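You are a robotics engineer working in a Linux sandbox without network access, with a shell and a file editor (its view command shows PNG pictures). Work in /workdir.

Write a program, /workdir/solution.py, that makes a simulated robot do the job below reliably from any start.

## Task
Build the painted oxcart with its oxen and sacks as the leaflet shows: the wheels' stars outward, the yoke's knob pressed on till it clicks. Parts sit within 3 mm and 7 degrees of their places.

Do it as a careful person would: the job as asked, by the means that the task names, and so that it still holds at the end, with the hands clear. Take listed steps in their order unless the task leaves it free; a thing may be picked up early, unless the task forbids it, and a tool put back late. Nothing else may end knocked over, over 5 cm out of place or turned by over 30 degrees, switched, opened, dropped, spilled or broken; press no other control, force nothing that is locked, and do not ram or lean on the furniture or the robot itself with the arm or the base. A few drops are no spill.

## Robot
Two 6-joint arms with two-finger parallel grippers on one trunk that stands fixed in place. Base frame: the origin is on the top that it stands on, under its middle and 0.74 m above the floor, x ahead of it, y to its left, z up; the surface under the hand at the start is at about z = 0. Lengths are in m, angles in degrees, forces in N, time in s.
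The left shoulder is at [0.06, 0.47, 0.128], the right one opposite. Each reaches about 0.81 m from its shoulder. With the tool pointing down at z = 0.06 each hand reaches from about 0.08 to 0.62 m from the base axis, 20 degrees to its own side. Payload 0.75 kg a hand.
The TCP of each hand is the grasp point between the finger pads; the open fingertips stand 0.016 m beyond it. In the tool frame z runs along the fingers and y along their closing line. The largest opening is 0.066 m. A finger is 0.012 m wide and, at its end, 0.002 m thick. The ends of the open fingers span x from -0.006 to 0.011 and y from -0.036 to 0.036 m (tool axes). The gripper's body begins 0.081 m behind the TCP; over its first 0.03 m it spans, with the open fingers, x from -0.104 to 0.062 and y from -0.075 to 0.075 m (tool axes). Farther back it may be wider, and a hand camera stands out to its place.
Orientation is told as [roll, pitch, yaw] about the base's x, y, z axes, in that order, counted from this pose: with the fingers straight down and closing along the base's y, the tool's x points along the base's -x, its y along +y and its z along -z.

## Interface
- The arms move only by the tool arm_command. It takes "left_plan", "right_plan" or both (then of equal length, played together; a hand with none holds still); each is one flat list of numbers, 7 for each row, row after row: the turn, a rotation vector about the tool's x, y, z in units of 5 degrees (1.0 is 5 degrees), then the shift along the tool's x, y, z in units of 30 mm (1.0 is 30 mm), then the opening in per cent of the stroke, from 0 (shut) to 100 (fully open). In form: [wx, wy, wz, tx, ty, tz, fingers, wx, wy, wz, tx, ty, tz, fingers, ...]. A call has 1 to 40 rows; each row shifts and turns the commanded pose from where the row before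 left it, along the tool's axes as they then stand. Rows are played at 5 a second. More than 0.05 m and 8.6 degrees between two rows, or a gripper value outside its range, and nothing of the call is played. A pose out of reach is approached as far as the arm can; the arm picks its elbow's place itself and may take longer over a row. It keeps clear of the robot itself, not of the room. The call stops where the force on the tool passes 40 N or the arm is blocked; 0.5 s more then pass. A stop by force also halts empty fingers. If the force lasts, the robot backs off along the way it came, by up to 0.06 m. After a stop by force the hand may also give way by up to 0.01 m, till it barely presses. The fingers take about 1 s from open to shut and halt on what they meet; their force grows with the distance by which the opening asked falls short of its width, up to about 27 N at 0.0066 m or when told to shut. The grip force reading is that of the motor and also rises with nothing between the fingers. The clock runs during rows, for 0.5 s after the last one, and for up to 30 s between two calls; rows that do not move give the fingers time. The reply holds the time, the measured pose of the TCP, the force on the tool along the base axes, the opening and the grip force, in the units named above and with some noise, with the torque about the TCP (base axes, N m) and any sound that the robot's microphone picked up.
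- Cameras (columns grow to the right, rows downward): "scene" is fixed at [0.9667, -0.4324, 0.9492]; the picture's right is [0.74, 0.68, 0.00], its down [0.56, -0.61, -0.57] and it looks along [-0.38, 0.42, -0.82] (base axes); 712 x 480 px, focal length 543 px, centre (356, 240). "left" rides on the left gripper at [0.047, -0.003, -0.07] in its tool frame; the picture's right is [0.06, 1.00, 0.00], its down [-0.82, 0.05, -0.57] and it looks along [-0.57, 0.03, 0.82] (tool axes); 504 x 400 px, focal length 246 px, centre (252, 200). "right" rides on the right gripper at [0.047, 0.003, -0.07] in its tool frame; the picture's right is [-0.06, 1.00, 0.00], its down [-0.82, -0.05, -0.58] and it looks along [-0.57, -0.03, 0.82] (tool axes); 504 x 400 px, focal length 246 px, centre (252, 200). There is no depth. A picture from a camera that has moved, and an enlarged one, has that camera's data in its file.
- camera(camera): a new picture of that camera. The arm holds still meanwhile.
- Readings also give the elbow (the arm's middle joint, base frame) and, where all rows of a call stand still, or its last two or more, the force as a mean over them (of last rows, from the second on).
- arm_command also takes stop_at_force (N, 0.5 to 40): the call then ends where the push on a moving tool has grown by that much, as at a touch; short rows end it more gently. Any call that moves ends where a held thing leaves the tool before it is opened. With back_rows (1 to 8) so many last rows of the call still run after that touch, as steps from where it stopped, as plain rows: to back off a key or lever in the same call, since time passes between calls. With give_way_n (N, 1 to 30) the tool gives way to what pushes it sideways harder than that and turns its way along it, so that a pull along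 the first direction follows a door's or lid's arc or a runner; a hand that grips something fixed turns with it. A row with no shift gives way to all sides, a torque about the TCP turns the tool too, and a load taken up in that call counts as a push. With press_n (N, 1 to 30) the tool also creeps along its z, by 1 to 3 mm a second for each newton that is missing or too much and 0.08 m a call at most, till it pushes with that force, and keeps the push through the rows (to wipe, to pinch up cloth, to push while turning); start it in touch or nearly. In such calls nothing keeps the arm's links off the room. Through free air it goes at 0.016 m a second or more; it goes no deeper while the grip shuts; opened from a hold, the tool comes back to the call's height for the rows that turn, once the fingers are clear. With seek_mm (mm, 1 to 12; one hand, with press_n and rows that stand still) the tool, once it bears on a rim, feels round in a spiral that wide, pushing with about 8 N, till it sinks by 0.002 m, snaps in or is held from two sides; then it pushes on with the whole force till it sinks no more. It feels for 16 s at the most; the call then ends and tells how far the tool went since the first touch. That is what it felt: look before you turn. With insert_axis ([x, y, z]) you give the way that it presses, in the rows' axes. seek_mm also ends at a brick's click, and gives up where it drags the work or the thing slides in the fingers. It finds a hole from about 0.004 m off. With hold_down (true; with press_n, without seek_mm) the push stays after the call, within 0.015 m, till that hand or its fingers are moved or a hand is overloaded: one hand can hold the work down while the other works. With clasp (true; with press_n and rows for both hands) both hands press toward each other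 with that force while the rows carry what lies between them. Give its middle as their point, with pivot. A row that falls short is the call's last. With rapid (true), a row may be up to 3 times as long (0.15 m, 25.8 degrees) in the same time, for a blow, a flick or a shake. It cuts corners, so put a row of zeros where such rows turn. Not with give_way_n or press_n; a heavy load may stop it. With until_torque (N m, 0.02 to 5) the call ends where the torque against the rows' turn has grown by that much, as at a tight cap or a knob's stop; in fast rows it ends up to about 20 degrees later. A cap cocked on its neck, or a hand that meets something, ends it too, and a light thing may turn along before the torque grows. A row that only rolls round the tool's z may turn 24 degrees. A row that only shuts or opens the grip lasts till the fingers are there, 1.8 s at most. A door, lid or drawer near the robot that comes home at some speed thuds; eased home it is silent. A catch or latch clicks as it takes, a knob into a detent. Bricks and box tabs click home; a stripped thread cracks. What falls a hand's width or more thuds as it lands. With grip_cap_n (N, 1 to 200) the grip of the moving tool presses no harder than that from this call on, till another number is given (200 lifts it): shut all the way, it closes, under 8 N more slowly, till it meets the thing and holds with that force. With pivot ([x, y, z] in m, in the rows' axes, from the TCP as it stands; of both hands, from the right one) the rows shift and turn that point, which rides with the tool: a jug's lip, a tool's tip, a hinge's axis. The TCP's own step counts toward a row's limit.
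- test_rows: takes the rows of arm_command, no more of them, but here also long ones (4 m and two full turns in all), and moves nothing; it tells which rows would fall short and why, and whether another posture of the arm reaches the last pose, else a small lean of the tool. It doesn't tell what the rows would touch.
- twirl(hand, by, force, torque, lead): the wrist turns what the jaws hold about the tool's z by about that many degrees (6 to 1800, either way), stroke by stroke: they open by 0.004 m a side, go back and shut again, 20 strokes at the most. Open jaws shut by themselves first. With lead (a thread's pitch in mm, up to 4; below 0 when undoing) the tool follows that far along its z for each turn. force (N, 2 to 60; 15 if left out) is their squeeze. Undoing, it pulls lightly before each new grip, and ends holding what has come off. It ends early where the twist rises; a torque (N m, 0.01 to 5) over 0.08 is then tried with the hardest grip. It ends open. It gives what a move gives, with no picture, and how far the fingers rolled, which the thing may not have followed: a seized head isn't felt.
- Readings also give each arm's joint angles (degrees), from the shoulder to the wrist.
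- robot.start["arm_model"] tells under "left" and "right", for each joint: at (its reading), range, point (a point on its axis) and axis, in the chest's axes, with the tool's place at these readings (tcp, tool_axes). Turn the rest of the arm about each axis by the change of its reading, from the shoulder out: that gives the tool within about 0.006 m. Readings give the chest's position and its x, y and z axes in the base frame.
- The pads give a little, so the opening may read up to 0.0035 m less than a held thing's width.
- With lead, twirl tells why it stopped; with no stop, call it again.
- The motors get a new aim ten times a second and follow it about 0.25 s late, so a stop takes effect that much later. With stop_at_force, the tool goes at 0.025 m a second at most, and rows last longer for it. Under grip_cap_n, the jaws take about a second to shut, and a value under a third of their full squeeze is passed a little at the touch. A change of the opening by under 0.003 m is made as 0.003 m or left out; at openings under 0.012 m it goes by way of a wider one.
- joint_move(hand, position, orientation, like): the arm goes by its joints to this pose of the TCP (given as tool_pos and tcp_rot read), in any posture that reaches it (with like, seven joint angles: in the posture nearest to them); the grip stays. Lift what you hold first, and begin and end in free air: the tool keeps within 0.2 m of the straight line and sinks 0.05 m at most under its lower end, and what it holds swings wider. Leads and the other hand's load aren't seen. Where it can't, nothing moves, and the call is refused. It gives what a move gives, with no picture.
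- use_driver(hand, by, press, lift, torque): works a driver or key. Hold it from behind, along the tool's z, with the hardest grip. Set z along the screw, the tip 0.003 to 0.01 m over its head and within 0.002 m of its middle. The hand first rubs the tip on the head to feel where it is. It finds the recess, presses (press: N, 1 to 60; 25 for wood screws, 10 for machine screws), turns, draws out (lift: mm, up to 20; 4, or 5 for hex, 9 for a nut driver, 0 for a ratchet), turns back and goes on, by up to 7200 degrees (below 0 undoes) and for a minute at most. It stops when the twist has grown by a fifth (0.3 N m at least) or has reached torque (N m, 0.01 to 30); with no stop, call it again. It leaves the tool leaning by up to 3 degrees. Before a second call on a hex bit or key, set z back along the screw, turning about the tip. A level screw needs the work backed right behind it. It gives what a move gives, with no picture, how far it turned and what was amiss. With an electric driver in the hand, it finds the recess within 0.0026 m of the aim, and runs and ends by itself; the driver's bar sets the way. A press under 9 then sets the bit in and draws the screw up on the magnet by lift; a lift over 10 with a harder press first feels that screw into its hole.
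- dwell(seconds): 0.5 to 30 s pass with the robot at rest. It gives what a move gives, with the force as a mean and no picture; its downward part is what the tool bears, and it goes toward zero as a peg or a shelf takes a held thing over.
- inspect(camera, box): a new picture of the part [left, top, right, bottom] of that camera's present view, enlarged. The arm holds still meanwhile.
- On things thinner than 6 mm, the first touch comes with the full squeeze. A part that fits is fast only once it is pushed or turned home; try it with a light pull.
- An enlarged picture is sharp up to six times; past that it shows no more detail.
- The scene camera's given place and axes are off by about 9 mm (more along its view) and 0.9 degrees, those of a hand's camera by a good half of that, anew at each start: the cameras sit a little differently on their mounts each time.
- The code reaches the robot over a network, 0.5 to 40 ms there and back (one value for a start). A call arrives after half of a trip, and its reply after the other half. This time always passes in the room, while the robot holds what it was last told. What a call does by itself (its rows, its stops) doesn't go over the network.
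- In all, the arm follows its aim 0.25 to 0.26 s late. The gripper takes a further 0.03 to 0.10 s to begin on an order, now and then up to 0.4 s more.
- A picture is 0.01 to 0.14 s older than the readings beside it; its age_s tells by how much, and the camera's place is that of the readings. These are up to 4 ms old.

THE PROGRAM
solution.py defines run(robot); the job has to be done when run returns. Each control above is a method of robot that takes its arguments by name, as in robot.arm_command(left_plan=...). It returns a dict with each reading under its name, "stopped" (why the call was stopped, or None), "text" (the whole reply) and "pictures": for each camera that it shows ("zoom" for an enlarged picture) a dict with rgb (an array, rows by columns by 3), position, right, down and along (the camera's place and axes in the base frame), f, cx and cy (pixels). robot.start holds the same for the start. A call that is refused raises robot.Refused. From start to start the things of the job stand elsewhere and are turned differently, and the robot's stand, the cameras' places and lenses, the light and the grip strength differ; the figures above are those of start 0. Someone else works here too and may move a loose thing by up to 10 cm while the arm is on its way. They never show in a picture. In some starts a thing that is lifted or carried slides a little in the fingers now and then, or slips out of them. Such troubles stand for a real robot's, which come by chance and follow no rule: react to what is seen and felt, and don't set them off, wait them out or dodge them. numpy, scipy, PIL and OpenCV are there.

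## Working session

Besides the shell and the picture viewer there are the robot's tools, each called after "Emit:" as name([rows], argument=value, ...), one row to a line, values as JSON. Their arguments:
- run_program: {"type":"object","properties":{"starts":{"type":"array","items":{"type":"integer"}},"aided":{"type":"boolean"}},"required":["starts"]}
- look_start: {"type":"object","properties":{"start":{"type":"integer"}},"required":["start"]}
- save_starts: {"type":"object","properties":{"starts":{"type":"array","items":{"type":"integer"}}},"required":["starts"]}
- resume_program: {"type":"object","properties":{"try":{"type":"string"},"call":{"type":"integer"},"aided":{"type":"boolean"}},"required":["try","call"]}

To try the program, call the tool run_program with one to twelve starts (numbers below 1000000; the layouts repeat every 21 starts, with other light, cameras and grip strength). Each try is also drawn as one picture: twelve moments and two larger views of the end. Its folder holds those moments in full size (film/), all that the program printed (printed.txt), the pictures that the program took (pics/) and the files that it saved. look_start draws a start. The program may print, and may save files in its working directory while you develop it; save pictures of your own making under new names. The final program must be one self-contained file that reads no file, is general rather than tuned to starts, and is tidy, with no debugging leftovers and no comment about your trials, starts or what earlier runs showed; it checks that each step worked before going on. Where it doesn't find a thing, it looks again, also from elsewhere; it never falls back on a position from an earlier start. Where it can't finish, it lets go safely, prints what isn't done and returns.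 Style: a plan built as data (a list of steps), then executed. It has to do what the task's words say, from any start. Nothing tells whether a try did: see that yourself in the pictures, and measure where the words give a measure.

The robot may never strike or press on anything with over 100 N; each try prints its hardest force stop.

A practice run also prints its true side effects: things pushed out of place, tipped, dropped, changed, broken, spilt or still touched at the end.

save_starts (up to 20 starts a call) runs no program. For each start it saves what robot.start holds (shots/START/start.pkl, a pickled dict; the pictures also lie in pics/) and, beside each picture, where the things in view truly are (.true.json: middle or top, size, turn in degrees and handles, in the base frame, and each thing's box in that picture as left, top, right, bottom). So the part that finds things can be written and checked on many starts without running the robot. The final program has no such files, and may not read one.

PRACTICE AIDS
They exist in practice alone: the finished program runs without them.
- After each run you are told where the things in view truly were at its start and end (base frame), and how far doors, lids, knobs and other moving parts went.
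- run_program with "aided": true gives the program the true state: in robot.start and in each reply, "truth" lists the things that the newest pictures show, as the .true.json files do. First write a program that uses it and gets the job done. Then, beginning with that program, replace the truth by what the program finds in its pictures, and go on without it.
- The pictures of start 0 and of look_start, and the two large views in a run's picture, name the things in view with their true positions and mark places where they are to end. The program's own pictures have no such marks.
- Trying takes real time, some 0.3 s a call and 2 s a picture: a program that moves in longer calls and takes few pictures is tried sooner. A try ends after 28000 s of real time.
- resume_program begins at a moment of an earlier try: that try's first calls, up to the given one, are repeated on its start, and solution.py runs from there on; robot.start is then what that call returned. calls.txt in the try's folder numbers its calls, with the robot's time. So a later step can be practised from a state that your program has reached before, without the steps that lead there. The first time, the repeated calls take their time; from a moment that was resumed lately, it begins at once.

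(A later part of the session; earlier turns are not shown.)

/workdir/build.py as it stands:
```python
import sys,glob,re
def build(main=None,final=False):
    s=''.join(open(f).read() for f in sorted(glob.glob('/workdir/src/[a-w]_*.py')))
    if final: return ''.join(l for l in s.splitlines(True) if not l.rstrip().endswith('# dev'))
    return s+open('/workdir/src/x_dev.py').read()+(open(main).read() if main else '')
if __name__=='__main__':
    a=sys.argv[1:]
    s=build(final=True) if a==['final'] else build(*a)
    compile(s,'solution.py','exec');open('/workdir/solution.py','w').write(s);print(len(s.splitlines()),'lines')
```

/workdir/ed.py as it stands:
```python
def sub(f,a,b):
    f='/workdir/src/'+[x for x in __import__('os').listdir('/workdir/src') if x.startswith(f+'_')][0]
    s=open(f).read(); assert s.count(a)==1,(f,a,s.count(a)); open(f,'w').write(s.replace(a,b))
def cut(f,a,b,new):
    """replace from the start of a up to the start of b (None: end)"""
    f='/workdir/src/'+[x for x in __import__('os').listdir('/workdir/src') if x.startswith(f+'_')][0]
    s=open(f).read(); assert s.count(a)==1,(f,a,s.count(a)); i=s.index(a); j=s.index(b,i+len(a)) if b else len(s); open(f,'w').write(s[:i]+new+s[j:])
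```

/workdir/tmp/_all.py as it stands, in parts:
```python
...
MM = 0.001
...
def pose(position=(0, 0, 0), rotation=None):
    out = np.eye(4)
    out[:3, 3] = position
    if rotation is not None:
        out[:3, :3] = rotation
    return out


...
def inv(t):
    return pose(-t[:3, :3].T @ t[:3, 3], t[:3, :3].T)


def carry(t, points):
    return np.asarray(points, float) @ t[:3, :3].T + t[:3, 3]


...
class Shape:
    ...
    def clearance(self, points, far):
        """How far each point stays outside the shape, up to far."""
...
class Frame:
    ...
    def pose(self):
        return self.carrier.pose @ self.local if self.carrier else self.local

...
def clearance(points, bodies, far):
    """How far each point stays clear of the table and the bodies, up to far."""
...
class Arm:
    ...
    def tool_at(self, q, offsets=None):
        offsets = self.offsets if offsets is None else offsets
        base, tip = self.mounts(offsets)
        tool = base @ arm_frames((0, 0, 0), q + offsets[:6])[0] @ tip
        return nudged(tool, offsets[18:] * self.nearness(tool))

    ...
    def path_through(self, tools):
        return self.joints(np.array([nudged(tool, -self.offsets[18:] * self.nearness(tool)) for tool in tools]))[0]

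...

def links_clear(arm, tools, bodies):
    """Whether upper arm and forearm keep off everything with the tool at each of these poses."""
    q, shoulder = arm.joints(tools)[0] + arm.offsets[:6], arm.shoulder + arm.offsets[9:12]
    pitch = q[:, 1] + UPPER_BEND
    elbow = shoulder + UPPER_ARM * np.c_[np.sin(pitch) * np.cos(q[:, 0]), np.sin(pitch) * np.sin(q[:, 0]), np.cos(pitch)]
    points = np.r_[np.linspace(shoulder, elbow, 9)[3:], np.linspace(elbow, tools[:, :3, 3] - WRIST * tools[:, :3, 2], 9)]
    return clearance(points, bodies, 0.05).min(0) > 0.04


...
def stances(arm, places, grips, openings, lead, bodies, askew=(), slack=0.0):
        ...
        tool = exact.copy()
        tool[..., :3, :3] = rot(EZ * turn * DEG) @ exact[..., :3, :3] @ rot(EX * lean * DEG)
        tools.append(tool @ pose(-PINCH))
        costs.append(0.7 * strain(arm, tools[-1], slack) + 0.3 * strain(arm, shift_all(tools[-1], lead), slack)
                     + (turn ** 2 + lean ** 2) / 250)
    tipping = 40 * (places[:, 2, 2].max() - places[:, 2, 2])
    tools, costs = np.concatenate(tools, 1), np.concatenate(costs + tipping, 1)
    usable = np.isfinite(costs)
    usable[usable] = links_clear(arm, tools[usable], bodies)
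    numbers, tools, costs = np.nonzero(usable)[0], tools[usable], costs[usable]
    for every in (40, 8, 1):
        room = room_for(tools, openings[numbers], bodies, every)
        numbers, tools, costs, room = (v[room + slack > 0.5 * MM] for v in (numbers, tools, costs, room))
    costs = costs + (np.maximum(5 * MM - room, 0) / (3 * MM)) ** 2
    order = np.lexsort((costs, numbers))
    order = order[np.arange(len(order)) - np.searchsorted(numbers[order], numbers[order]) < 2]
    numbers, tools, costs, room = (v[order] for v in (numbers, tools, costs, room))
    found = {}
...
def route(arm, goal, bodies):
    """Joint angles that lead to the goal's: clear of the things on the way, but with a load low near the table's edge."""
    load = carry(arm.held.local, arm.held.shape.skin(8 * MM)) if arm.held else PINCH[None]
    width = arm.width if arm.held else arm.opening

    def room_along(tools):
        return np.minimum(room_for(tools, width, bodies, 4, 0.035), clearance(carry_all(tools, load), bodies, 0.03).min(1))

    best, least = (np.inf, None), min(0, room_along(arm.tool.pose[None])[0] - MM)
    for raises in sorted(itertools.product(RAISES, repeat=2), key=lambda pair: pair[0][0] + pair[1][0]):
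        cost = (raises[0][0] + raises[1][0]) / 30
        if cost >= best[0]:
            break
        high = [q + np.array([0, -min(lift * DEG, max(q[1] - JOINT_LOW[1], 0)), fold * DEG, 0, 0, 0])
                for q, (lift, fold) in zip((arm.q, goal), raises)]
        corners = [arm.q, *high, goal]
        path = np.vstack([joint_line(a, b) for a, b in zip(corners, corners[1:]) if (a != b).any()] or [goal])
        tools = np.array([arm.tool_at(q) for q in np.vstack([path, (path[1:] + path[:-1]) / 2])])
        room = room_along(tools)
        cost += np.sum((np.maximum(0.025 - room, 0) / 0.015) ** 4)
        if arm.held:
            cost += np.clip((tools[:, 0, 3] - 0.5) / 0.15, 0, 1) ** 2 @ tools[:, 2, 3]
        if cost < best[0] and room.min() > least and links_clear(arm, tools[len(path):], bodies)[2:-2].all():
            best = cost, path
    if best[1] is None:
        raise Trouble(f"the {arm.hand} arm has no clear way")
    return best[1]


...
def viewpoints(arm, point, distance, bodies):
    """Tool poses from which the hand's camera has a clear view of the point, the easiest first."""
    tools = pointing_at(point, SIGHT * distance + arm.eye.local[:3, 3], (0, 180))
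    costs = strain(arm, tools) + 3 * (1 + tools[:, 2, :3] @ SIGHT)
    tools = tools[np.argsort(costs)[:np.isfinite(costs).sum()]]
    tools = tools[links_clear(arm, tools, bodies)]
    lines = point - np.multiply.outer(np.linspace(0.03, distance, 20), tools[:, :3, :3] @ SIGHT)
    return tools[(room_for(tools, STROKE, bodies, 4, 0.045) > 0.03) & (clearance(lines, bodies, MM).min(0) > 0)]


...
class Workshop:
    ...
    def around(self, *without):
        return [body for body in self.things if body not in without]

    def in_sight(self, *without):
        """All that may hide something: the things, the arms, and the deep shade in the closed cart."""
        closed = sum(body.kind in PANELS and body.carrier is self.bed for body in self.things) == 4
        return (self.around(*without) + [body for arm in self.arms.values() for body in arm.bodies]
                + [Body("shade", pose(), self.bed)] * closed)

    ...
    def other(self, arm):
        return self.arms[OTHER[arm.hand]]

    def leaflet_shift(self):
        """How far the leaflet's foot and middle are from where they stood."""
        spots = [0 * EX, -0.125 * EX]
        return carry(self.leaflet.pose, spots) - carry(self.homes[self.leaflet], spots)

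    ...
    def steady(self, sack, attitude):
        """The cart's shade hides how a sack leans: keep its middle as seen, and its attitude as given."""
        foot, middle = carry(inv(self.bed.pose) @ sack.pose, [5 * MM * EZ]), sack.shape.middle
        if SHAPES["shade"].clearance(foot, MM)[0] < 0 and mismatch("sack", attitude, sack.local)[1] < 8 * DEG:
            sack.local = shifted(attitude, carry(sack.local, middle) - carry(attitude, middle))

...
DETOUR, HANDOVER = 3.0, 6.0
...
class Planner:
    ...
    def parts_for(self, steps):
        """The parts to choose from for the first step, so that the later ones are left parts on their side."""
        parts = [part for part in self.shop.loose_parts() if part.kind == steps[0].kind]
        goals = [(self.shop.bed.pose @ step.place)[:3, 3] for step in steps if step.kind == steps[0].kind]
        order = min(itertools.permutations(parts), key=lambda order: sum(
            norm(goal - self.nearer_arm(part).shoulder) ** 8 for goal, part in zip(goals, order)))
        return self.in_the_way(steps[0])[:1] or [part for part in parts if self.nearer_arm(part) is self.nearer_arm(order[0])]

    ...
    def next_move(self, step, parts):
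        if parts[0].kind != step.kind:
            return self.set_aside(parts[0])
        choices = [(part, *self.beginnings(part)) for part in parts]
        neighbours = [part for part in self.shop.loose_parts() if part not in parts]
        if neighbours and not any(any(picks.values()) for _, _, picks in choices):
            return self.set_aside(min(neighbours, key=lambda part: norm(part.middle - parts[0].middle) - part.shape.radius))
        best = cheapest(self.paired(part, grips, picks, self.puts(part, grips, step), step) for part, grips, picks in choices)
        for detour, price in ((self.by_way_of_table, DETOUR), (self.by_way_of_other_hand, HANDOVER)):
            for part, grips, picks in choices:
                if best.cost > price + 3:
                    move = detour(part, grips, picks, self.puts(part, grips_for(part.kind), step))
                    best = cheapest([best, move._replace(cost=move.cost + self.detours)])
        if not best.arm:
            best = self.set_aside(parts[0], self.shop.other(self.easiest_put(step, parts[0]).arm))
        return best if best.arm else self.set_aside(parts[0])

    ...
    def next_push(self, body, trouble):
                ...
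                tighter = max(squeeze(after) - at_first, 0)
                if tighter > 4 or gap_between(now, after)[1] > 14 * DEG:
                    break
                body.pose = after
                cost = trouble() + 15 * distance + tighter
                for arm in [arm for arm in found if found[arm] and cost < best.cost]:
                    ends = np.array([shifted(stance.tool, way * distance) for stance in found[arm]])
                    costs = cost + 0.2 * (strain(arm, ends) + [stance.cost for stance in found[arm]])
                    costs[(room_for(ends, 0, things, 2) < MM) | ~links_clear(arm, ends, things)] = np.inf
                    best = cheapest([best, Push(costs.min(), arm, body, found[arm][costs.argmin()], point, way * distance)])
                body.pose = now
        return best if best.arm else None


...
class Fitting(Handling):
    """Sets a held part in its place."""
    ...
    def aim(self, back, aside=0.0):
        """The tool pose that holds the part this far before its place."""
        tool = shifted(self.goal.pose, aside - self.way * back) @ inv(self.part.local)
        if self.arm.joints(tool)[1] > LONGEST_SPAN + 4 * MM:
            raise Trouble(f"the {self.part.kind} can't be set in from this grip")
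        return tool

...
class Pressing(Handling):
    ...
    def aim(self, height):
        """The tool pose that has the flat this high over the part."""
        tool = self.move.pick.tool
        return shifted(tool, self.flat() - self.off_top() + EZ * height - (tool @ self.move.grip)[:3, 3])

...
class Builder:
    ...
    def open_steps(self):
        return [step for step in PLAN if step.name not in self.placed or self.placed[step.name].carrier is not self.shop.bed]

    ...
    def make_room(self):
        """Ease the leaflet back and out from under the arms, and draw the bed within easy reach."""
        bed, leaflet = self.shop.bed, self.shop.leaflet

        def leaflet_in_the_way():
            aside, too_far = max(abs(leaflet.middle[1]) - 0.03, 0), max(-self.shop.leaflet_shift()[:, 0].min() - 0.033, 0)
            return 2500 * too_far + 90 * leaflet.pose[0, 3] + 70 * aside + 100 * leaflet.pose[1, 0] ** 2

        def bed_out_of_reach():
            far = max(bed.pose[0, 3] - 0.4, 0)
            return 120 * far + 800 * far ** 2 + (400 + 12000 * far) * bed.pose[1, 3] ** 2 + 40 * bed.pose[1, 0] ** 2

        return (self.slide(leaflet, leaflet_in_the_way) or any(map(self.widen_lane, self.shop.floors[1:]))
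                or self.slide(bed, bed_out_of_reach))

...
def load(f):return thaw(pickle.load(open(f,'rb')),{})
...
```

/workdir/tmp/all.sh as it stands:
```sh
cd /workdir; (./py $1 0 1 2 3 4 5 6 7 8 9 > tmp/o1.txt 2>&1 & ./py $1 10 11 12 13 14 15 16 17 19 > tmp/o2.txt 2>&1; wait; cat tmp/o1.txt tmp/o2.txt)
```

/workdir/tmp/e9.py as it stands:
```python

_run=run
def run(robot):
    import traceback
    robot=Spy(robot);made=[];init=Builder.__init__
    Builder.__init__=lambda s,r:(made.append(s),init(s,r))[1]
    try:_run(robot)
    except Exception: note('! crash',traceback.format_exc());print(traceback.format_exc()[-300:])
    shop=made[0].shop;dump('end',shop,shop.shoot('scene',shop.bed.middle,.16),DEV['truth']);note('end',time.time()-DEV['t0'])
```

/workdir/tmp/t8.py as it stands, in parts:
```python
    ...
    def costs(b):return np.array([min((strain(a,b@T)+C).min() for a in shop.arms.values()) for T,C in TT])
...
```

```bash
cd /workdir && cat > tmp/ed5.py <<'E'
from ed import *
sub('g','''def links_clear(arm, tools, bodies):
    """Whether upper arm and forearm keep off everything with the tool at each of these poses."""''','''def elbow_room(arm, tools, bodies):
    """How far upper arm and forearm stay clear of everything with the tool at each of these poses."""''')
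sub('g','return clearance(points, bodies, 0.05).min(0) > 0.04','return clearance(points, bodies, 0.055).min(0) - 0.04')
sub('g','''    usable[usable] = links_clear(arm, tools[usable], bodies)
''','''    room = elbow_room(arm, tools[usable], bodies)
    costs[usable] += (np.maximum(0.01 - room, 0) / 0.007) ** 2
    usable[usable] = room + 3 * slack > 0
''')
sub('g','''    best, least = (np.inf, None), min(0, room_along(arm.tool.pose[None])[0] - MM)
''','''    ends, best = np.array([arm.tool.pose, arm.tool_at(goal)]), (np.inf, None)
    least, tightest = min(0, room_along(ends)[0] - MM), min(0, elbow_room(arm, ends, bodies).min() - 2 * MM)
''')
sub('g','links_clear(arm, tools[len(path):], bodies)[2:-2].all():','(elbow_room(arm, tools[len(path):], bodies)[2:-2] > tightest).all():')
sub('g','tools = tools[links_clear(arm, tools, bodies)]','tools = tools[elbow_room(arm, tools, bodies) > 0]')
sub('i','~links_clear(arm, ends, things)]','(elbow_room(arm, ends, things) < 0)]')
sub('i','move._replace(cost=move.cost + self.detours)','move._replace(cost=move.cost + self.detours * price / DETOUR)')
sub('k','''        bed, leaflet = self.shop.bed, self.shop.leaflet
''','''        bed, leaflet = self.shop.bed, self.shop.leaflet
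        farthest = min(-0.033, self.shop.leaflet_shift()[:, 0].min())
''')
sub('k','max(-self.shop.leaflet_shift()[:, 0].min() - 0.033, 0)','max(farthest - self.shop.leaflet_shift()[:, 0].min(), 0)')
E
PYTHONPATH=. python3 tmp/ed5.py; grep -n links_clear src/*; timeout 570 sh tmp/all.sh tmp/t3.py || cat tmp/o1.txt tmp/o2.txt
```

```text
0  H8 sacR0+1> l(-33,-2) b(-75,1) b(4,-33) whiR4+2> lf32 66
1  l(-8,-90) l(-25,-1) b(-90,3) b(-25,-3) whiR0+0> knoL1+0> l(-2,90) lf25 84
2  l(-33,-1) b(-75,3) yokR7+2 lf32 59
3  H9 blaR0+0> l(-33,-3) b(-90,-3) b(6,50) whiR1+0> H9 knoL4+0> lf32 82
4  l(-7,-50) l(-25,0) b(-75,4) b(4,-50) blaL1+0> l(1,50) lf27 55
5  l(-33,-0) b(-75,7) b(-12,1) gatL3+3 b(-2,-33)whi8@40,2,177 b(-1,25)bla8@41,0,-177 blaL1+0> lf33 136
6  l(-33,2) b(-90,-1) blaL2+0> knoL1+0> lf33 60
10  l(-11,-89) l(-25,-0) b(-90,-5) b(-12,1) whiR2+0> blaL3+0> l(-9,89) lf30 51
11  l(-13,-89) l(-11,-89) t(-0,-40) b(-75,-2) b(-11,-59) b(-12,1) clear b(-1,-40)whi28@47,5,-1 whiR6+0> blaL2+0> H18 yokL0+6 knoL4+3 l(-11,89) l(-7,90) lf19 151
12  l(-8,-75) l(-25,-0) b(-90,-2) b(-10,-74) whiR1+0> knoL2+0> l(-10,74) lf32 83
13  l(-20,-88) l(-16,-73) b(-57,19) b(-19,-57) b(-33,5) gatR3+5 whiR1+1> b(2,33)bla8@42,1,176 blaL5+2 l(7,90) l(-4,75) lf22 147
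14  l(-8,-49) l(-25,1) b(-73,-16) b(-10,49) b(-2,25)bla8@40,0,-176 blaL0+0> knoL0+0> l(13,48) lf22 121
```

```bash
cd /workdir && pkill -f t3.py; cat > tmp/t17.py <<'E'
from L import *
for k in (317,131,127):
    shop,arm,P,marks,parts,tr=load(f'runs/038_start45/look{k}.pkl');s=parts[0]
    print(s.pose[:3,2],s.middle/MM,[b.kind for b in shop.in_sight()][-1]);shop.steady(s,s.local if arm.held else pose());print(s.pose[:3,2],s.middle/MM)
shop,b=load('runs/038_start55/at543.pkl');P=b.planner;s=b.open_steps()[0]
m=P.next_move(s,P.parts_for(b.open_steps()));print(m.cost,m.step and m.step.name)
f=Fitting(shop,m);q=m.arm.path_through([f.aim(s.depth+s.lead)])[0]
print(len(route(m.arm,q,shop.around(m.part)+shop.other(m.arm).bodies)))
for f in sorted(glob.glob('runs/038_start25/at19*.pkl')):
    shop,b=load(f);print(f,[s.name for s in b.open_steps()],[carry(inv(shop.bed.pose),p.middle)/MM for p in b.planner.parts_for(b.open_steps())])
E
./py tmp/t17.py
```

```text
[0.04 0.03 1.  ] [306.25 -29.79 127.67] shade
[-0.  0.  1.] [306.25 -29.79 127.67]
[0.03 0.03 1.  ] [357.55 -26.68 132.91] shade
[0.03 0.03 1.  ] [357.55 -26.68 132.91]
[-0.01 -0.    1.  ] [ 444.81 -179.4    43.81] shade
[-0.01 -0.    1.  ] [ 444.81 -179.4    43.81]
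5.268758501328102 right wheel
28
runs/038_start25/at1931.pkl ['front sack', 'rear sack'] [array([-43.5 ,   4.77, 126.74])]
runs/038_start25/at1957.pkl ['front sack', 'rear sack'] [array([-98.59,   4.6 , 161.23])]
runs/038_start25/at1985.pkl ['front sack', 'rear sack'] [array([-47.65,   0.06, 201.58])]
```

```bash
cd /workdir && python3 build.py tmp/e9.py && rm -rf tmp/src_039 && cp -r src tmp/src_039; df -h /workdir | tail -1
```

```text
2508 lines
/dev/vda        252G   21G   61G  26% /
```

Emit:
run_program(starts=[42,43,49,51,52,53,54,57,60,66,74,76], aided=true)

```text
start 42: the program ran to its end; ended at 2144 s after 1985 calls; force stops 0; side effects: none; picture: runs/039_start42/film.png
truly, at the start (base frame, m): oxcart bed middle [0.479, 0.026, 0.056], turned 89.0 degrees; oxcart wheel middle [0.415, -0.358, 0.061], turned -89.0 degrees; linchpin middle [0.392, -0.241, 0.025], turned 144.0 degrees; grooved stake middle [0.52, -0.295, 0.045], turned 90.0 degrees; grooved stake middle [0.52, -0.235, 0.045], turned 90.0 degrees; cart side middle [0.415, -0.285, 0.034], turned -180.0 degrees; cart gate middle [0.375, -0.185, 0.04], turned 90.0 degrees; toy coffee sack middle [0.535, -0.181, 0.044], turned 7.0 degrees; white ox middle [0.651, -0.147, 0.05], turned 1.0 degrees; oxcart wheel middle [0.427, 0.467, 0.061], turned -91.0 degrees; linchpin middle [0.413, 0.316, 0.025], turned 91.0 degrees; grooved stake middle [0.528, 0.398, 0.045], turned 87.0 degrees; grooved stake middle [0.525, 0.338, 0.045], turned 87.0 degrees; cart side middle [0.423, 0.394, 0.034], turned 177.0 degrees; cart gate middle [0.377, 0.296, 0.04], turned 87.0 degrees; toy coffee sack middle [0.417, 0.157, 0.023], turned -178.0 degrees
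truly, at the end (base frame, m): oxcart bed middle [0.411, 0.009, 0.056], turned 90.0 degrees; oxcart wheel middle [0.336, -0.056, 0.068], turned -180.0 degrees; linchpin middle [0.336, -0.071, 0.074], turned -89.0 degrees; grooved stake middle [0.394, -0.031, 0.112], turned -179.0 degrees; grooved stake middle [0.278, -0.032, 0.112], turned -179.0 degrees; cart side middle [0.336, -0.032, 0.116], turned 180.0 degrees; cart gate middle [0.279, 0.008, 0.122], turned 90.0 degrees; toy coffee sack middle [0.363, 0.008, 0.126], turned 17.0 degrees; white ox middle [0.499, -0.03, 0.057], turned 90.0 degrees; oxcart wheel middle [0.336, 0.072, 0.069], turned 0.0 degrees; linchpin middle [0.336, 0.088, 0.074], turned -9.0 degrees; grooved stake middle [0.394, 0.049, 0.112], turned -2.0 degrees; grooved stake middle [0.278, 0.048, 0.112], turned 91.0 degrees; cart side middle [0.336, 0.049, 0.116], turned -179.0 degrees; cart gate middle [0.394, 0.008, 0.122], turned 90.0 degrees; toy coffee sack middle [0.309, 0.009, 0.126], turned -36.0 degrees
The oxcart is built.

start 43: the program ran to its end; ended at 1963 s after 1851 calls; force stops 0; side effects: none; picture: runs/039_start43/film.png
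truly, at the start (base frame, m): oxcart bed middle [0.512, -0.007, 0.056], turned 88.0 degrees; oxcart wheel middle [0.417, -0.415, 0.061], turned -92.0 degrees; linchpin middle [0.434, -0.284, 0.025], turned 4.0 degrees; grooved stake middle [0.523, -0.353, 0.045], turned 89.0 degrees; grooved stake middle [0.524, -0.293, 0.045], turned 89.0 degrees; cart side middle [0.418, -0.341, 0.034], turned 179.0 degrees; cart gate middle [0.38, -0.24, 0.04], turned 89.0 degrees; toy coffee sack middle [0.456, -0.217, 0.044], turned -159.0 degrees; white ox middle [0.597, -0.22, 0.05], turned -57.0 degrees; oxcart wheel middle [0.422, 0.402, 0.061], turned -87.0 degrees; linchpin middle [0.486, 0.446, 0.015], turned -55.0 degrees; grooved stake middle [0.53, 0.342, 0.045], turned 92.0 degrees; grooved stake middle [0.532, 0.282, 0.045], turned 92.0 degrees; cart side middle [0.425, 0.328, 0.034], turned -178.0 degrees; cart gate middle [0.389, 0.227, 0.04], turned 92.0 degrees; toy coffee sack middle [0.476, 0.266, 0.044], turned 65.0 degrees
truly, at the end (base frame, m): oxcart bed middle [0.412, -0.008, 0.056], turned 96.0 degrees; oxcart wheel middle [0.344, -0.08, 0.068], turned 6.0 degrees; linchpin middle [0.346, -0.095, 0.074], turned 74.0 degrees; grooved stake middle [0.399, -0.05, 0.112], turned -174.0 degrees; grooved stake middle [0.284, -0.062, 0.112], turned -174.0 degrees; cart side middle [0.341, -0.056, 0.116], turned -174.0 degrees; cart gate middle [0.279, -0.022, 0.122], turned 96.0 degrees; toy coffee sack middle [0.31, -0.02, 0.126], turned -95.0 degrees; white ox middle [0.503, -0.038, 0.057], turned 96.0 degrees; oxcart wheel middle [0.331, 0.047, 0.069], turned 6.0 degrees; linchpin middle [0.329, 0.063, 0.074], turned -143.0 degrees; grooved stake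 middle [0.391, 0.03, 0.112], turned 6.0 degrees; grooved stake middle [0.275, 0.018, 0.112], turned 6.0 degrees; cart side middle [0.333, 0.023, 0.116], turned 6.0 degrees; cart gate middle [0.396, -0.01, 0.122], turned 96.0 degrees; toy coffee sack middle [0.364, -0.012, 0.126], turned 16.0 degrees
The oxcart is built.

start 49: the program ran to its end; ended at 1892 s after 1843 calls; force stops 0; side effects: none; picture: runs/039_start49/film.png
truly, at the start (base frame, m): oxcart bed middle [0.489, 0.018, 0.056], turned 88.0 degrees; oxcart wheel middle [0.411, -0.418, 0.061], turned -87.0 degrees; linchpin middle [0.544, -0.337, 0.025], turned 61.0 degrees; grooved stake middle [0.512, -0.349, 0.045], turned 93.0 degrees; grooved stake middle [0.509, -0.289, 0.045], turned 93.0 degrees; cart side middle [0.407, -0.345, 0.034], turned -177.0 degrees; cart gate middle [0.361, -0.247, 0.04], turned 93.0 degrees; toy coffee sack middle [0.427, -0.207, 0.044], turned -43.0 degrees; white ox middle [0.609, -0.178, 0.05], turned -166.0 degrees; oxcart wheel middle [0.407, 0.387, 0.061], turned -85.0 degrees; linchpin middle [0.612, 0.387, 0.025], turned -145.0 degrees; grooved stake middle [0.519, 0.337, 0.045], turned 97.0 degrees; grooved stake middle [0.526, 0.278, 0.045], turned 97.0 degrees; cart side middle [0.416, 0.314, 0.034], turned -173.0 degrees; cart gate middle [0.389, 0.21, 0.04], turned 97.0 degrees; toy coffee sack middle [0.626, 0.292, 0.044], turned 18.0 degrees
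truly, at the end (base frame, m): oxcart bed middle [0.419, 0.008, 0.056], turned 90.0 degrees; oxcart wheel middle [0.344, -0.056, 0.068], turned -180.0 degrees; grooved stake middle [0.402, -0.032, 0.112], turned -180.0 degrees; grooved stake middle [0.286, -0.033, 0.112], turned 179.0 degrees; cart side middle [0.344, -0.033, 0.116], turned -180.0 degrees; cart gate middle [0.286, 0.008, 0.122], turned 90.0 degrees; toy coffee sack middle [0.317, 0.007, 0.126], turned -5.0 degrees; white ox middle [0.507, -0.031, 0.057], turned 90.0 degrees; oxcart wheel middle [0.343, 0.071, 0.068], turned 0.0 degrees; linchpin middle [0.343, 0.087, 0.074], turned 133.0 degrees; grooved stake middle [0.401, 0.048, 0.112], turned 0.0 degrees; grooved stake middle [0.285, 0.047, 0.112], turned 0.0 degrees; cart side middle [0.344, 0.048, 0.116], turned 180.0 degrees; cart gate middle [0.402, 0.007, 0.122], turned 90.0 degrees; toy coffee sack middle [0.37, 0.009, 0.126], turned -9.0 degrees; black ox middle [0.508, 0.048, 0.058], turned 90.0 degrees
The oxcart is built.

start 51: the program ran to its end; ended at 2555 s after 2249 calls; force stops 0; side effects: none; picture: runs/039_start51/film.png
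truly, at the start (base frame, m): oxcart bed middle [0.532, -0.032, 0.056], turned 88.0 degrees; oxcart wheel middle [0.437, -0.399, 0.061], turned -95.0 degrees; linchpin middle [0.385, -0.358, 0.025], turned 88.0 degrees; grooved stake middle [0.547, -0.344, 0.045], turned 85.0 degrees; grooved stake middle [0.552, -0.284, 0.045], turned 85.0 degrees; cart side middle [0.443, -0.326, 0.034], turned 175.0 degrees; cart gate middle [0.411, -0.223, 0.04], turned 85.0 degrees; toy coffee sack middle [0.475, -0.246, 0.044], turned 118.0 degrees; white ox middle [0.655, -0.268, 0.05], turned -17.0 degrees; oxcart wheel middle [0.465, 0.409, 0.061], turned -88.0 degrees; linchpin middle [0.636, 0.408, 0.025], turned 84.0 degrees; grooved stake middle [0.57, 0.345, 0.045], turned 90.0 degrees; grooved stake middle [0.57, 0.285, 0.045], turned 90.0 degrees; cart side middle [0.465, 0.335, 0.034], turned -180.0 degrees; cart gate middle [0.425, 0.235, 0.04], turned 90.0 degrees; toy coffee sack middle [0.499, 0.209, 0.044], turned 128.0 degrees
truly, at the end (base frame, m): oxcart bed middle [0.475, -0.053, 0.056], turned 87.0 degrees; oxcart wheel middle [0.397, -0.112, 0.068], turned 177.0 degrees; grooved stake middle [0.456, -0.091, 0.112], turned 87.0 degrees; grooved stake middle [0.34, -0.086, 0.112], turned 177.0 degrees; cart side middle [0.399, -0.088, 0.116], turned 177.0 degrees; cart gate middle [0.458, -0.051, 0.122], turned 88.0 degrees; toy coffee sack middle [0.428, -0.049, 0.126], turned 130.0 degrees; white ox middle [0.56, -0.096, 0.057], turned 87.0 degrees; oxcart wheel middle [0.403, 0.015, 0.068], turned -3.0 degrees; linchpin middle [0.404, 0.03, 0.074], turned -14.0 degrees; grooved stake middle [0.344, -0.006, 0.112], turned -2.0 degrees; grooved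 stake middle [0.46, -0.012, 0.112], turned -3.0 degrees; cart side middle [0.401, -0.009, 0.116], turned -3.0 degrees; cart gate middle [0.343, -0.046, 0.122], turned 87.0 degrees; toy coffee sack middle [0.373, -0.046, 0.126], turned 77.0 degrees; black ox middle [0.564, -0.016, 0.058], turned 87.0 degrees
The oxcart is built.

start 52: the program ran to its end; ended at 2010 s after 1988 calls; force stops 0; side effects: none; picture: runs/039_start52/film.png
truly, at the start (base frame, m): oxcart bed middle [0.498, -0.014, 0.056], turned 93.0 degrees; oxcart wheel middle [0.39, -0.385, 0.061], turned -99.0 degrees; linchpin middle [0.477, -0.283, 0.025], turned 109.0 degrees; grooved stake middle [0.503, -0.339, 0.045], turned 81.0 degrees; grooved stake middle [0.513, -0.279, 0.045], turned 81.0 degrees; cart side middle [0.401, -0.313, 0.034], turned 171.0 degrees; cart gate middle [0.377, -0.208, 0.04], turned 81.0 degrees; toy coffee sack middle [0.491, -0.165, 0.044], turned 16.0 degrees; white ox middle [0.609, -0.204, 0.05], turned -134.0 degrees; oxcart wheel middle [0.41, 0.383, 0.061], turned -91.0 degrees; linchpin middle [0.58, 0.414, 0.025], turned -127.0 degrees; grooved stake middle [0.517, 0.322, 0.045], turned 91.0 degrees; grooved stake middle [0.518, 0.262, 0.045], turned 91.0 degrees; cart side middle [0.412, 0.31, 0.034], turned -179.0 degrees; cart gate middle [0.374, 0.209, 0.04], turned 91.0 degrees; toy coffee sack middle [0.638, 0.381, 0.044], turned 4.0 degrees
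truly, at the end (base frame, m): oxcart bed middle [0.405, -0.011, 0.056], turned 90.0 degrees; oxcart wheel middle [0.329, -0.075, 0.068], turned 0.0 degrees; linchpin middle [0.33, -0.09, 0.074], turned 174.0 degrees; grooved stake middle [0.388, -0.051, 0.112], turned 179.0 degrees; grooved stake middle [0.272, -0.051, 0.112], turned 180.0 degrees; cart side middle [0.33, -0.051, 0.116], turned 180.0 degrees; cart gate middle [0.389, -0.01, 0.122], turned 89.0 degrees; toy coffee sack middle [0.358, -0.011, 0.126], turned 22.0 degrees; white ox middle [0.493, -0.052, 0.057], turned 89.0 degrees; oxcart wheel middle [0.33, 0.054, 0.069], turned 0.0 degrees; linchpin middle [0.33, 0.069, 0.074], turned 178.0 degrees; grooved stake middle [0.388, 0.029, 0.112], turned 0.0 degrees; grooved stake middle [0.272, 0.03, 0.112], turned 2.0 degrees; cart side middle [0.331, 0.029, 0.116], turned -180.0 degrees; cart gate middle [0.272, -0.011, 0.122], turned 90.0 degrees; toy coffee sack middle [0.303, -0.012, 0.126], turned -49.0 degrees
The oxcart is built.

start 53: the program ran to its end; ended at 3842 s after 3156 calls; force stops 2, the hardest at 40 N; side effects: none; picture: runs/039_start53/film.png
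truly, at the start (base frame, m): oxcart bed middle [0.553, 0.109, 0.056], turned 92.0 degrees; oxcart wheel middle [0.465, -0.309, 0.061], turned -90.0 degrees; linchpin middle [0.386, -0.221, 0.015], turned 179.0 degrees; grooved stake middle [0.57, -0.245, 0.045], turned 90.0 degrees; grooved stake middle [0.57, -0.185, 0.045], turned 90.0 degrees; cart side middle [0.465, -0.235, 0.034], turned -180.0 degrees; cart gate middle [0.425, -0.135, 0.04], turned 90.0 degrees; toy coffee sack middle [0.566, -0.07, 0.044], turned 127.0 degrees; white ox middle [0.689, -0.103, 0.05], turned 178.0 degrees; oxcart wheel middle [0.473, 0.488, 0.061], turned -86.0 degrees; linchpin middle [0.468, 0.317, 0.025], turned -99.0 degrees; grooved stake middle [0.581, 0.43, 0.045], turned 93.0 degrees; grooved stake middle [0.584, 0.37, 0.045], turned 93.0 degrees; cart side middle [0.477, 0.415, 0.034], turned -177.0 degrees; cart gate middle [0.442, 0.313, 0.04], turned 93.0 degrees; toy coffee sack middle [0.494, 0.25, 0.044], turned -89.0 degrees
truly, at the end (base frame, m): oxcart bed middle [0.463, 0.009, 0.056], turned 86.0 degrees; oxcart wheel middle [0.384, -0.049, 0.068], turned 176.0 degrees; linchpin middle [0.384, -0.065, 0.074], turned -149.0 degrees; grooved stake middle [0.328, -0.022, 0.112], turned 176.0 degrees; grooved stake middle [0.444, -0.029, 0.112], turned 176.0 degrees; cart side middle [0.387, -0.025, 0.116], turned 176.0 degrees; cart gate middle [0.331, 0.018, 0.122], turned 86.0 degrees; toy coffee sack middle [0.362, 0.016, 0.126], turned 117.0 degrees; white ox middle [0.548, -0.036, 0.057], turned 87.0 degrees; oxcart wheel middle [0.393, 0.079, 0.068], turned 176.0 degrees; linchpin middle [0.394, 0.094, 0.074], turned -49.0 degrees; grooved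 stake middle [0.449, 0.05, 0.112], turned 86.0 degrees; grooved stake middle [0.333, 0.058, 0.112], turned -4.0 degrees; cart side middle [0.392, 0.055, 0.116], turned 176.0 degrees; cart gate middle [0.446, 0.011, 0.122], turned 87.0 degrees; toy coffee sack middle [0.417, 0.011, 0.126], turned -110.0 degrees
The oxcart is built.

start 54: the program ran to its end; ended at 1796 s after 1761 calls; force stops 0; side effects: none; picture: runs/039_start54/film.png
truly, at the start (base frame, m): oxcart bed middle [0.498, 0.082, 0.056], turned 92.0 degrees; oxcart wheel middle [0.391, -0.352, 0.061], turned -95.0 degrees; linchpin middle [0.496, -0.356, 0.027], turned 86.0 degrees; grooved stake middle [0.501, -0.296, 0.045], turned 86.0 degrees; grooved stake middle [0.505, -0.237, 0.045], turned 86.0 degrees; cart side middle [0.397, -0.279, 0.034], turned 176.0 degrees; cart gate middle [0.364, -0.176, 0.04], turned 86.0 degrees; toy coffee sack middle [0.445, -0.202, 0.044], turned 72.0 degrees; white ox middle [0.583, -0.137, 0.05], turned -9.0 degrees; oxcart wheel middle [0.387, 0.455, 0.061], turned -76.0 degrees; linchpin middle [0.585, 0.499, 0.025], turned -118.0 degrees; grooved stake middle [0.504, 0.419, 0.045], turned 104.0 degrees; grooved stake middle [0.518, 0.361, 0.045], turned 104.0 degrees; cart side middle [0.404, 0.384, 0.034], turned -166.0 degrees; cart gate middle [0.389, 0.277, 0.04], turned 104.0 degrees; toy coffee sack middle [0.532, 0.192, 0.025], turned -56.0 degrees
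truly, at the end (base frame, m): oxcart bed middle [0.401, 0.027, 0.056], turned 92.0 degrees; oxcart wheel middle [0.328, -0.039, 0.069], turned 2.0 degrees; linchpin middle [0.328, -0.055, 0.074], turned -103.0 degrees; grooved stake middle [0.385, -0.014, 0.112], turned -178.0 degrees; grooved stake middle [0.27, -0.017, 0.112], turned -179.0 degrees; cart side middle [0.327, -0.015, 0.116], turned -179.0 degrees; cart gate middle [0.269, 0.024, 0.122], turned 91.0 degrees; toy coffee sack middle [0.299, 0.024, 0.126], turned 93.0 degrees; white ox middle [0.49, -0.01, 0.057], turned 92.0 degrees; oxcart wheel middle [0.325, 0.088, 0.069], turned -178.0 degrees; linchpin middle [0.324, 0.104, 0.074], turned 153.0 degrees; grooved stake middle [0.383, 0.066, 0.112], turned 2.0 degrees; grooved stake middle [0.267, 0.063, 0.112], turned 2.0 degrees; cart side middle [0.326, 0.065, 0.116], turned -179.0 degrees; cart gate middle [0.385, 0.026, 0.122], turned 92.0 degrees; toy coffee sack middle [0.355, 0.027, 0.126], turned -96.0 degrees
The oxcart is built.

start 57: the program ran to its end; ended at 2154 s after 2018 calls; force stops 0; side effects: none; picture: runs/039_start57/film.png
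truly, at the start (base frame, m): oxcart bed middle [0.494, 0.006, 0.056], turned 83.0 degrees; oxcart wheel middle [0.389, -0.397, 0.061], turned -98.0 degrees; linchpin middle [0.479, -0.306, 0.025], turned -92.0 degrees; grooved stake middle [0.502, -0.348, 0.045], turned 83.0 degrees; grooved stake middle [0.509, -0.288, 0.045], turned 83.0 degrees; cart side middle [0.399, -0.324, 0.034], turned 173.0 degrees; cart gate middle [0.372, -0.22, 0.04], turned 83.0 degrees; toy coffee sack middle [0.465, -0.213, 0.044], turned 92.0 degrees; white ox middle [0.628, -0.19, 0.05], turned 39.0 degrees; oxcart wheel middle [0.443, 0.398, 0.061], turned -90.0 degrees; linchpin middle [0.474, 0.437, 0.015], turned 43.0 degrees; grooved stake middle [0.548, 0.334, 0.045], turned 90.0 degrees; grooved stake middle [0.548, 0.274, 0.045], turned 90.0 degrees; cart side middle [0.443, 0.324, 0.034], turned 180.0 degrees; cart gate middle [0.403, 0.224, 0.04], turned 90.0 degrees; toy coffee sack middle [0.575, 0.21, 0.044], turned -14.0 degrees
truly, at the end (base frame, m): oxcart bed middle [0.425, 0.011, 0.056], turned 89.0 degrees; oxcart wheel middle [0.35, -0.053, 0.068], turned 179.0 degrees; linchpin middle [0.35, -0.069, 0.074], turned 58.0 degrees; grooved stake middle [0.408, -0.029, 0.112], turned 180.0 degrees; grooved stake middle [0.292, -0.028, 0.112], turned 179.0 degrees; cart side middle [0.351, -0.029, 0.116], turned 179.0 degrees; cart gate middle [0.293, 0.012, 0.122], turned 90.0 degrees; toy coffee sack middle [0.325, 0.01, 0.126], turned 100.0 degrees; white ox middle [0.513, -0.03, 0.057], turned 89.0 degrees; oxcart wheel middle [0.351, 0.075, 0.068], turned 179.0 degrees; linchpin middle [0.352, 0.091, 0.074], turned -50.0 degrees; grooved stake middle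 [0.409, 0.051, 0.112], turned -1.0 degrees; grooved stake middle [0.293, 0.052, 0.112], turned 1.0 degrees; cart side middle [0.352, 0.051, 0.116], turned 179.0 degrees; cart gate middle [0.409, 0.01, 0.122], turned 89.0 degrees; toy coffee sack middle [0.378, 0.011, 0.126], turned -61.0 degrees
The oxcart is built.

start 60: the program ran to its end; ended at 1768 s after 1756 calls; force stops 0; side effects: none; picture: runs/039_start60/film.png
truly, at the start (base frame, m): oxcart bed middle [0.494, -0.004, 0.056], turned 85.0 degrees; oxcart wheel middle [0.38, -0.408, 0.061], turned -95.0 degrees; grooved stake middle [0.489, -0.351, 0.045], turned 86.0 degrees; grooved stake middle [0.493, -0.292, 0.045], turned 86.0 degrees; cart side middle [0.385, -0.335, 0.034], turned 176.0 degrees; cart gate middle [0.352, -0.232, 0.04], turned 86.0 degrees; toy coffee sack middle [0.416, -0.175, 0.044], turned 35.0 degrees; white ox middle [0.582, -0.214, 0.05], turned -63.0 degrees; oxcart wheel middle [0.408, 0.398, 0.061], turned -91.0 degrees; linchpin middle [0.566, 0.375, 0.025], turned 19.0 degrees; grooved stake middle [0.515, 0.337, 0.045], turned 92.0 degrees; grooved stake middle [0.516, 0.277, 0.045], turned 92.0 degrees; cart side middle [0.41, 0.324, 0.034], turned -178.0 degrees; cart gate middle [0.373, 0.223, 0.04], turned 92.0 degrees; toy coffee sack middle [0.618, 0.31, 0.044], turned 72.0 degrees; black ox middle [0.635, 0.173, 0.05], turned -79.0 degrees
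truly, at the end (base frame, m): oxcart bed middle [0.411, 0.007, 0.056], turned 97.0 degrees; oxcart wheel middle [0.344, -0.066, 0.069], turned 7.0 degrees; grooved stake middle [0.399, -0.035, 0.112], turned 97.0 degrees; grooved stake middle [0.284, -0.049, 0.112], turned -175.0 degrees; cart side middle [0.342, -0.043, 0.116], turned -173.0 degrees; cart gate middle [0.279, -0.009, 0.122], turned 97.0 degrees; toy coffee sack middle [0.311, -0.007, 0.126], turned 53.0 degrees; white ox middle [0.503, -0.022, 0.057], turned 97.0 degrees; oxcart wheel middle [0.328, 0.062, 0.069], turned 7.0 degrees; linchpin middle [0.326, 0.076, 0.074], turned -33.0 degrees; grooved stake middle [0.389, 0.044, 0.112], turned 7.0 degrees; grooved stake middle [0.274, 0.03, 0.112], turned 7.0 degrees; cart side middle [0.332, 0.037, 0.116], turned -174.0 degrees; cart gate middle [0.394, 0.004, 0.122], turned 97.0 degrees; toy coffee sack middle [0.364, 0.0, 0.126], turned 49.0 degrees; black ox middle [0.493, 0.057, 0.057], turned 97.0 degrees
The oxcart is built.

start 66: the program ran to its end; ended at 2238 s after 1999 calls; force stops 0; side effects: none; picture: runs/039_start66/film.png
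truly, at the start (base frame, m): oxcart bed middle [0.505, -0.018, 0.056], turned 91.0 degrees; oxcart wheel middle [0.415, -0.409, 0.061], turned -91.0 degrees; linchpin middle [0.339, -0.376, 0.015], turned 36.0 degrees; grooved stake middle [0.52, -0.345, 0.045], turned 90.0 degrees; grooved stake middle [0.52, -0.285, 0.045], turned 90.0 degrees; cart side middle [0.415, -0.335, 0.034], turned -180.0 degrees; cart gate middle [0.375, -0.235, 0.04], turned 90.0 degrees; toy coffee sack middle [0.469, -0.178, 0.044], turned 6.0 degrees; white ox middle [0.569, -0.188, 0.05], turned -130.0 degrees; oxcart wheel middle [0.434, 0.414, 0.061], turned -92.0 degrees; linchpin middle [0.451, 0.23, 0.025], turned -104.0 degrees; grooved stake middle [0.535, 0.345, 0.045], turned 87.0 degrees; grooved stake middle [0.532, 0.285, 0.045], turned 87.0 degrees; cart side middle [0.43, 0.341, 0.034], turned 177.0 degrees; cart gate middle [0.384, 0.243, 0.04], turned 87.0 degrees; toy coffee sack middle [0.612, 0.288, 0.044], turned -93.0 degrees
truly, at the end (base frame, m): oxcart bed middle [0.411, -0.017, 0.056], turned 86.0 degrees; oxcart wheel middle [0.332, -0.075, 0.069], turned 176.0 degrees; linchpin middle [0.331, -0.091, 0.074], turned 139.0 degrees; grooved stake middle [0.391, -0.056, 0.112], turned 176.0 degrees; grooved stake middle [0.275, -0.047, 0.112], turned 175.0 degrees; cart side middle [0.333, -0.051, 0.116], turned 176.0 degrees; cart gate middle [0.394, -0.016, 0.122], turned 86.0 degrees; toy coffee sack middle [0.363, -0.012, 0.126], turned 60.0 degrees; white ox middle [0.495, -0.062, 0.057], turned 86.0 degrees; oxcart wheel middle [0.34, 0.052, 0.068], turned -4.0 degrees; linchpin middle [0.342, 0.068, 0.074], turned -173.0 degrees; grooved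 stake middle [0.397, 0.025, 0.112], turned -4.0 degrees; grooved stake middle [0.281, 0.033, 0.112], turned -4.0 degrees; cart side middle [0.339, 0.028, 0.116], turned 176.0 degrees; cart gate middle [0.279, -0.007, 0.122], turned 86.0 degrees; toy coffee sack middle [0.309, -0.01, 0.126], turned -142.0 degrees
The oxcart is built.

start 74: the program ran to its end; ended at 4008 s after 3230 calls; force stops 0; side effects: none; picture: runs/039_start74/film.png
truly, at the start (base frame, m): oxcart bed middle [0.553, 0.109, 0.056], turned 92.0 degrees; oxcart wheel middle [0.465, -0.309, 0.061], turned -90.0 degrees; linchpin middle [0.386, -0.221, 0.015], turned 179.0 degrees; grooved stake middle [0.57, -0.245, 0.045], turned 90.0 degrees; grooved stake middle [0.57, -0.185, 0.045], turned 90.0 degrees; cart side middle [0.465, -0.235, 0.034], turned -180.0 degrees; cart gate middle [0.425, -0.135, 0.04], turned 90.0 degrees; toy coffee sack middle [0.566, -0.07, 0.044], turned 127.0 degrees; white ox middle [0.689, -0.103, 0.05], turned 178.0 degrees; oxcart wheel middle [0.473, 0.488, 0.061], turned -86.0 degrees; linchpin middle [0.468, 0.317, 0.025], turned -99.0 degrees; grooved stake middle [0.581, 0.43, 0.045], turned 93.0 degrees; grooved stake middle [0.584, 0.37, 0.045], turned 93.0 degrees; cart side middle [0.477, 0.415, 0.034], turned -177.0 degrees; cart gate middle [0.442, 0.313, 0.04], turned 93.0 degrees; toy coffee sack middle [0.494, 0.25, 0.044], turned -89.0 degrees
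truly, at the end (base frame, m): oxcart bed middle [0.475, 0.033, 0.056], turned 81.0 degrees; oxcart wheel middle [0.391, -0.02, 0.068], turned 171.0 degrees; linchpin middle [0.389, -0.035, 0.074], turned -155.0 degrees; grooved stake middle [0.338, 0.014, 0.112], turned 171.0 degrees; grooved stake middle [0.453, -0.004, 0.112], turned 171.0 degrees; cart side middle [0.396, 0.005, 0.116], turned 172.0 degrees; cart gate middle [0.344, 0.053, 0.122], turned 81.0 degrees; toy coffee sack middle [0.374, 0.048, 0.126], turned 127.0 degrees; white ox middle [0.556, -0.019, 0.057], turned 81.0 degrees; oxcart wheel middle [0.411, 0.108, 0.068], turned 171.0 degrees; linchpin middle [0.413, 0.123, 0.074], turned -20.0 degrees; grooved stake middle [0.465, 0.075, 0.112], turned 81.0 degrees; grooved stake middle [0.35, 0.093, 0.112], turned -9.0 degrees; cart side middle [0.408, 0.083, 0.116], turned 171.0 degrees; cart gate middle [0.458, 0.035, 0.122], turned 82.0 degrees; toy coffee sack middle [0.427, 0.041, 0.126], turned -93.0 degrees
The oxcart is built.

start 76: the program ran to its end; ended at 2567 s after 2132 calls; force stops 0; side effects: none; picture: runs/039_start76/film.png
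truly, at the start (base frame, m): oxcart bed middle [0.525, 0.04, 0.056], turned -108.0 degrees; oxcart wheel middle [0.465, -0.358, 0.061], turned -91.0 degrees; linchpin middle [0.617, -0.285, 0.025], turned -136.0 degrees; grooved stake middle [0.57, -0.295, 0.045], turned 90.0 degrees; grooved stake middle [0.57, -0.235, 0.045], turned 90.0 degrees; cart side middle [0.465, -0.285, 0.034], turned -180.0 degrees; cart gate middle [0.425, -0.185, 0.04], turned 90.0 degrees; toy coffee sack middle [0.484, -0.217, 0.044], turned -137.0 degrees; white ox middle [0.662, -0.189, 0.05], turned -87.0 degrees; oxcart wheel middle [0.465, 0.459, 0.061], turned -92.0 degrees; linchpin middle [0.481, 0.207, 0.015], turned 156.0 degrees; grooved stake middle [0.57, 0.395, 0.045], turned 90.0 degrees; grooved stake middle [0.57, 0.335, 0.045], turned 90.0 degrees; cart side middle [0.465, 0.385, 0.034], turned -180.0 degrees; cart gate middle [0.425, 0.285, 0.04], turned 90.0 degrees; toy coffee sack middle [0.64, 0.44, 0.044], turned -69.0 degrees
truly, at the end (base frame, m): oxcart bed middle [0.473, -0.006, 0.056], turned -82.0 degrees; oxcart wheel middle [0.557, -0.058, 0.069], turned -172.0 degrees; grooved stake middle [0.496, -0.042, 0.112], turned -172.0 degrees; grooved stake middle [0.61, -0.026, 0.112], turned 98.0 degrees; cart side middle [0.553, -0.035, 0.116], turned -172.0 degrees; cart gate middle [0.604, 0.013, 0.122], turned 98.0 degrees; toy coffee sack middle [0.573, 0.009, 0.126], turned 13.0 degrees; white ox middle [0.38, 0.021, 0.057], turned -82.0 degrees; oxcart wheel middle [0.538, 0.068, 0.069], turned 8.0 degrees; linchpin middle [0.536, 0.084, 0.074], turned 77.0 degrees; grooved stake middle [0.599, 0.053, 0.112], turned 98.0 degrees; grooved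 stake middle [0.484, 0.036, 0.112], turned 8.0 degrees; cart side middle [0.541, 0.044, 0.116], turned 8.0 degrees; cart gate middle [0.49, -0.003, 0.122], turned 99.0 degrees; toy coffee sack middle [0.52, 0.001, 0.126], turned -165.0 degrees; black ox middle [0.392, -0.058, 0.057], turned -81.0 degrees
The oxcart is built.
```

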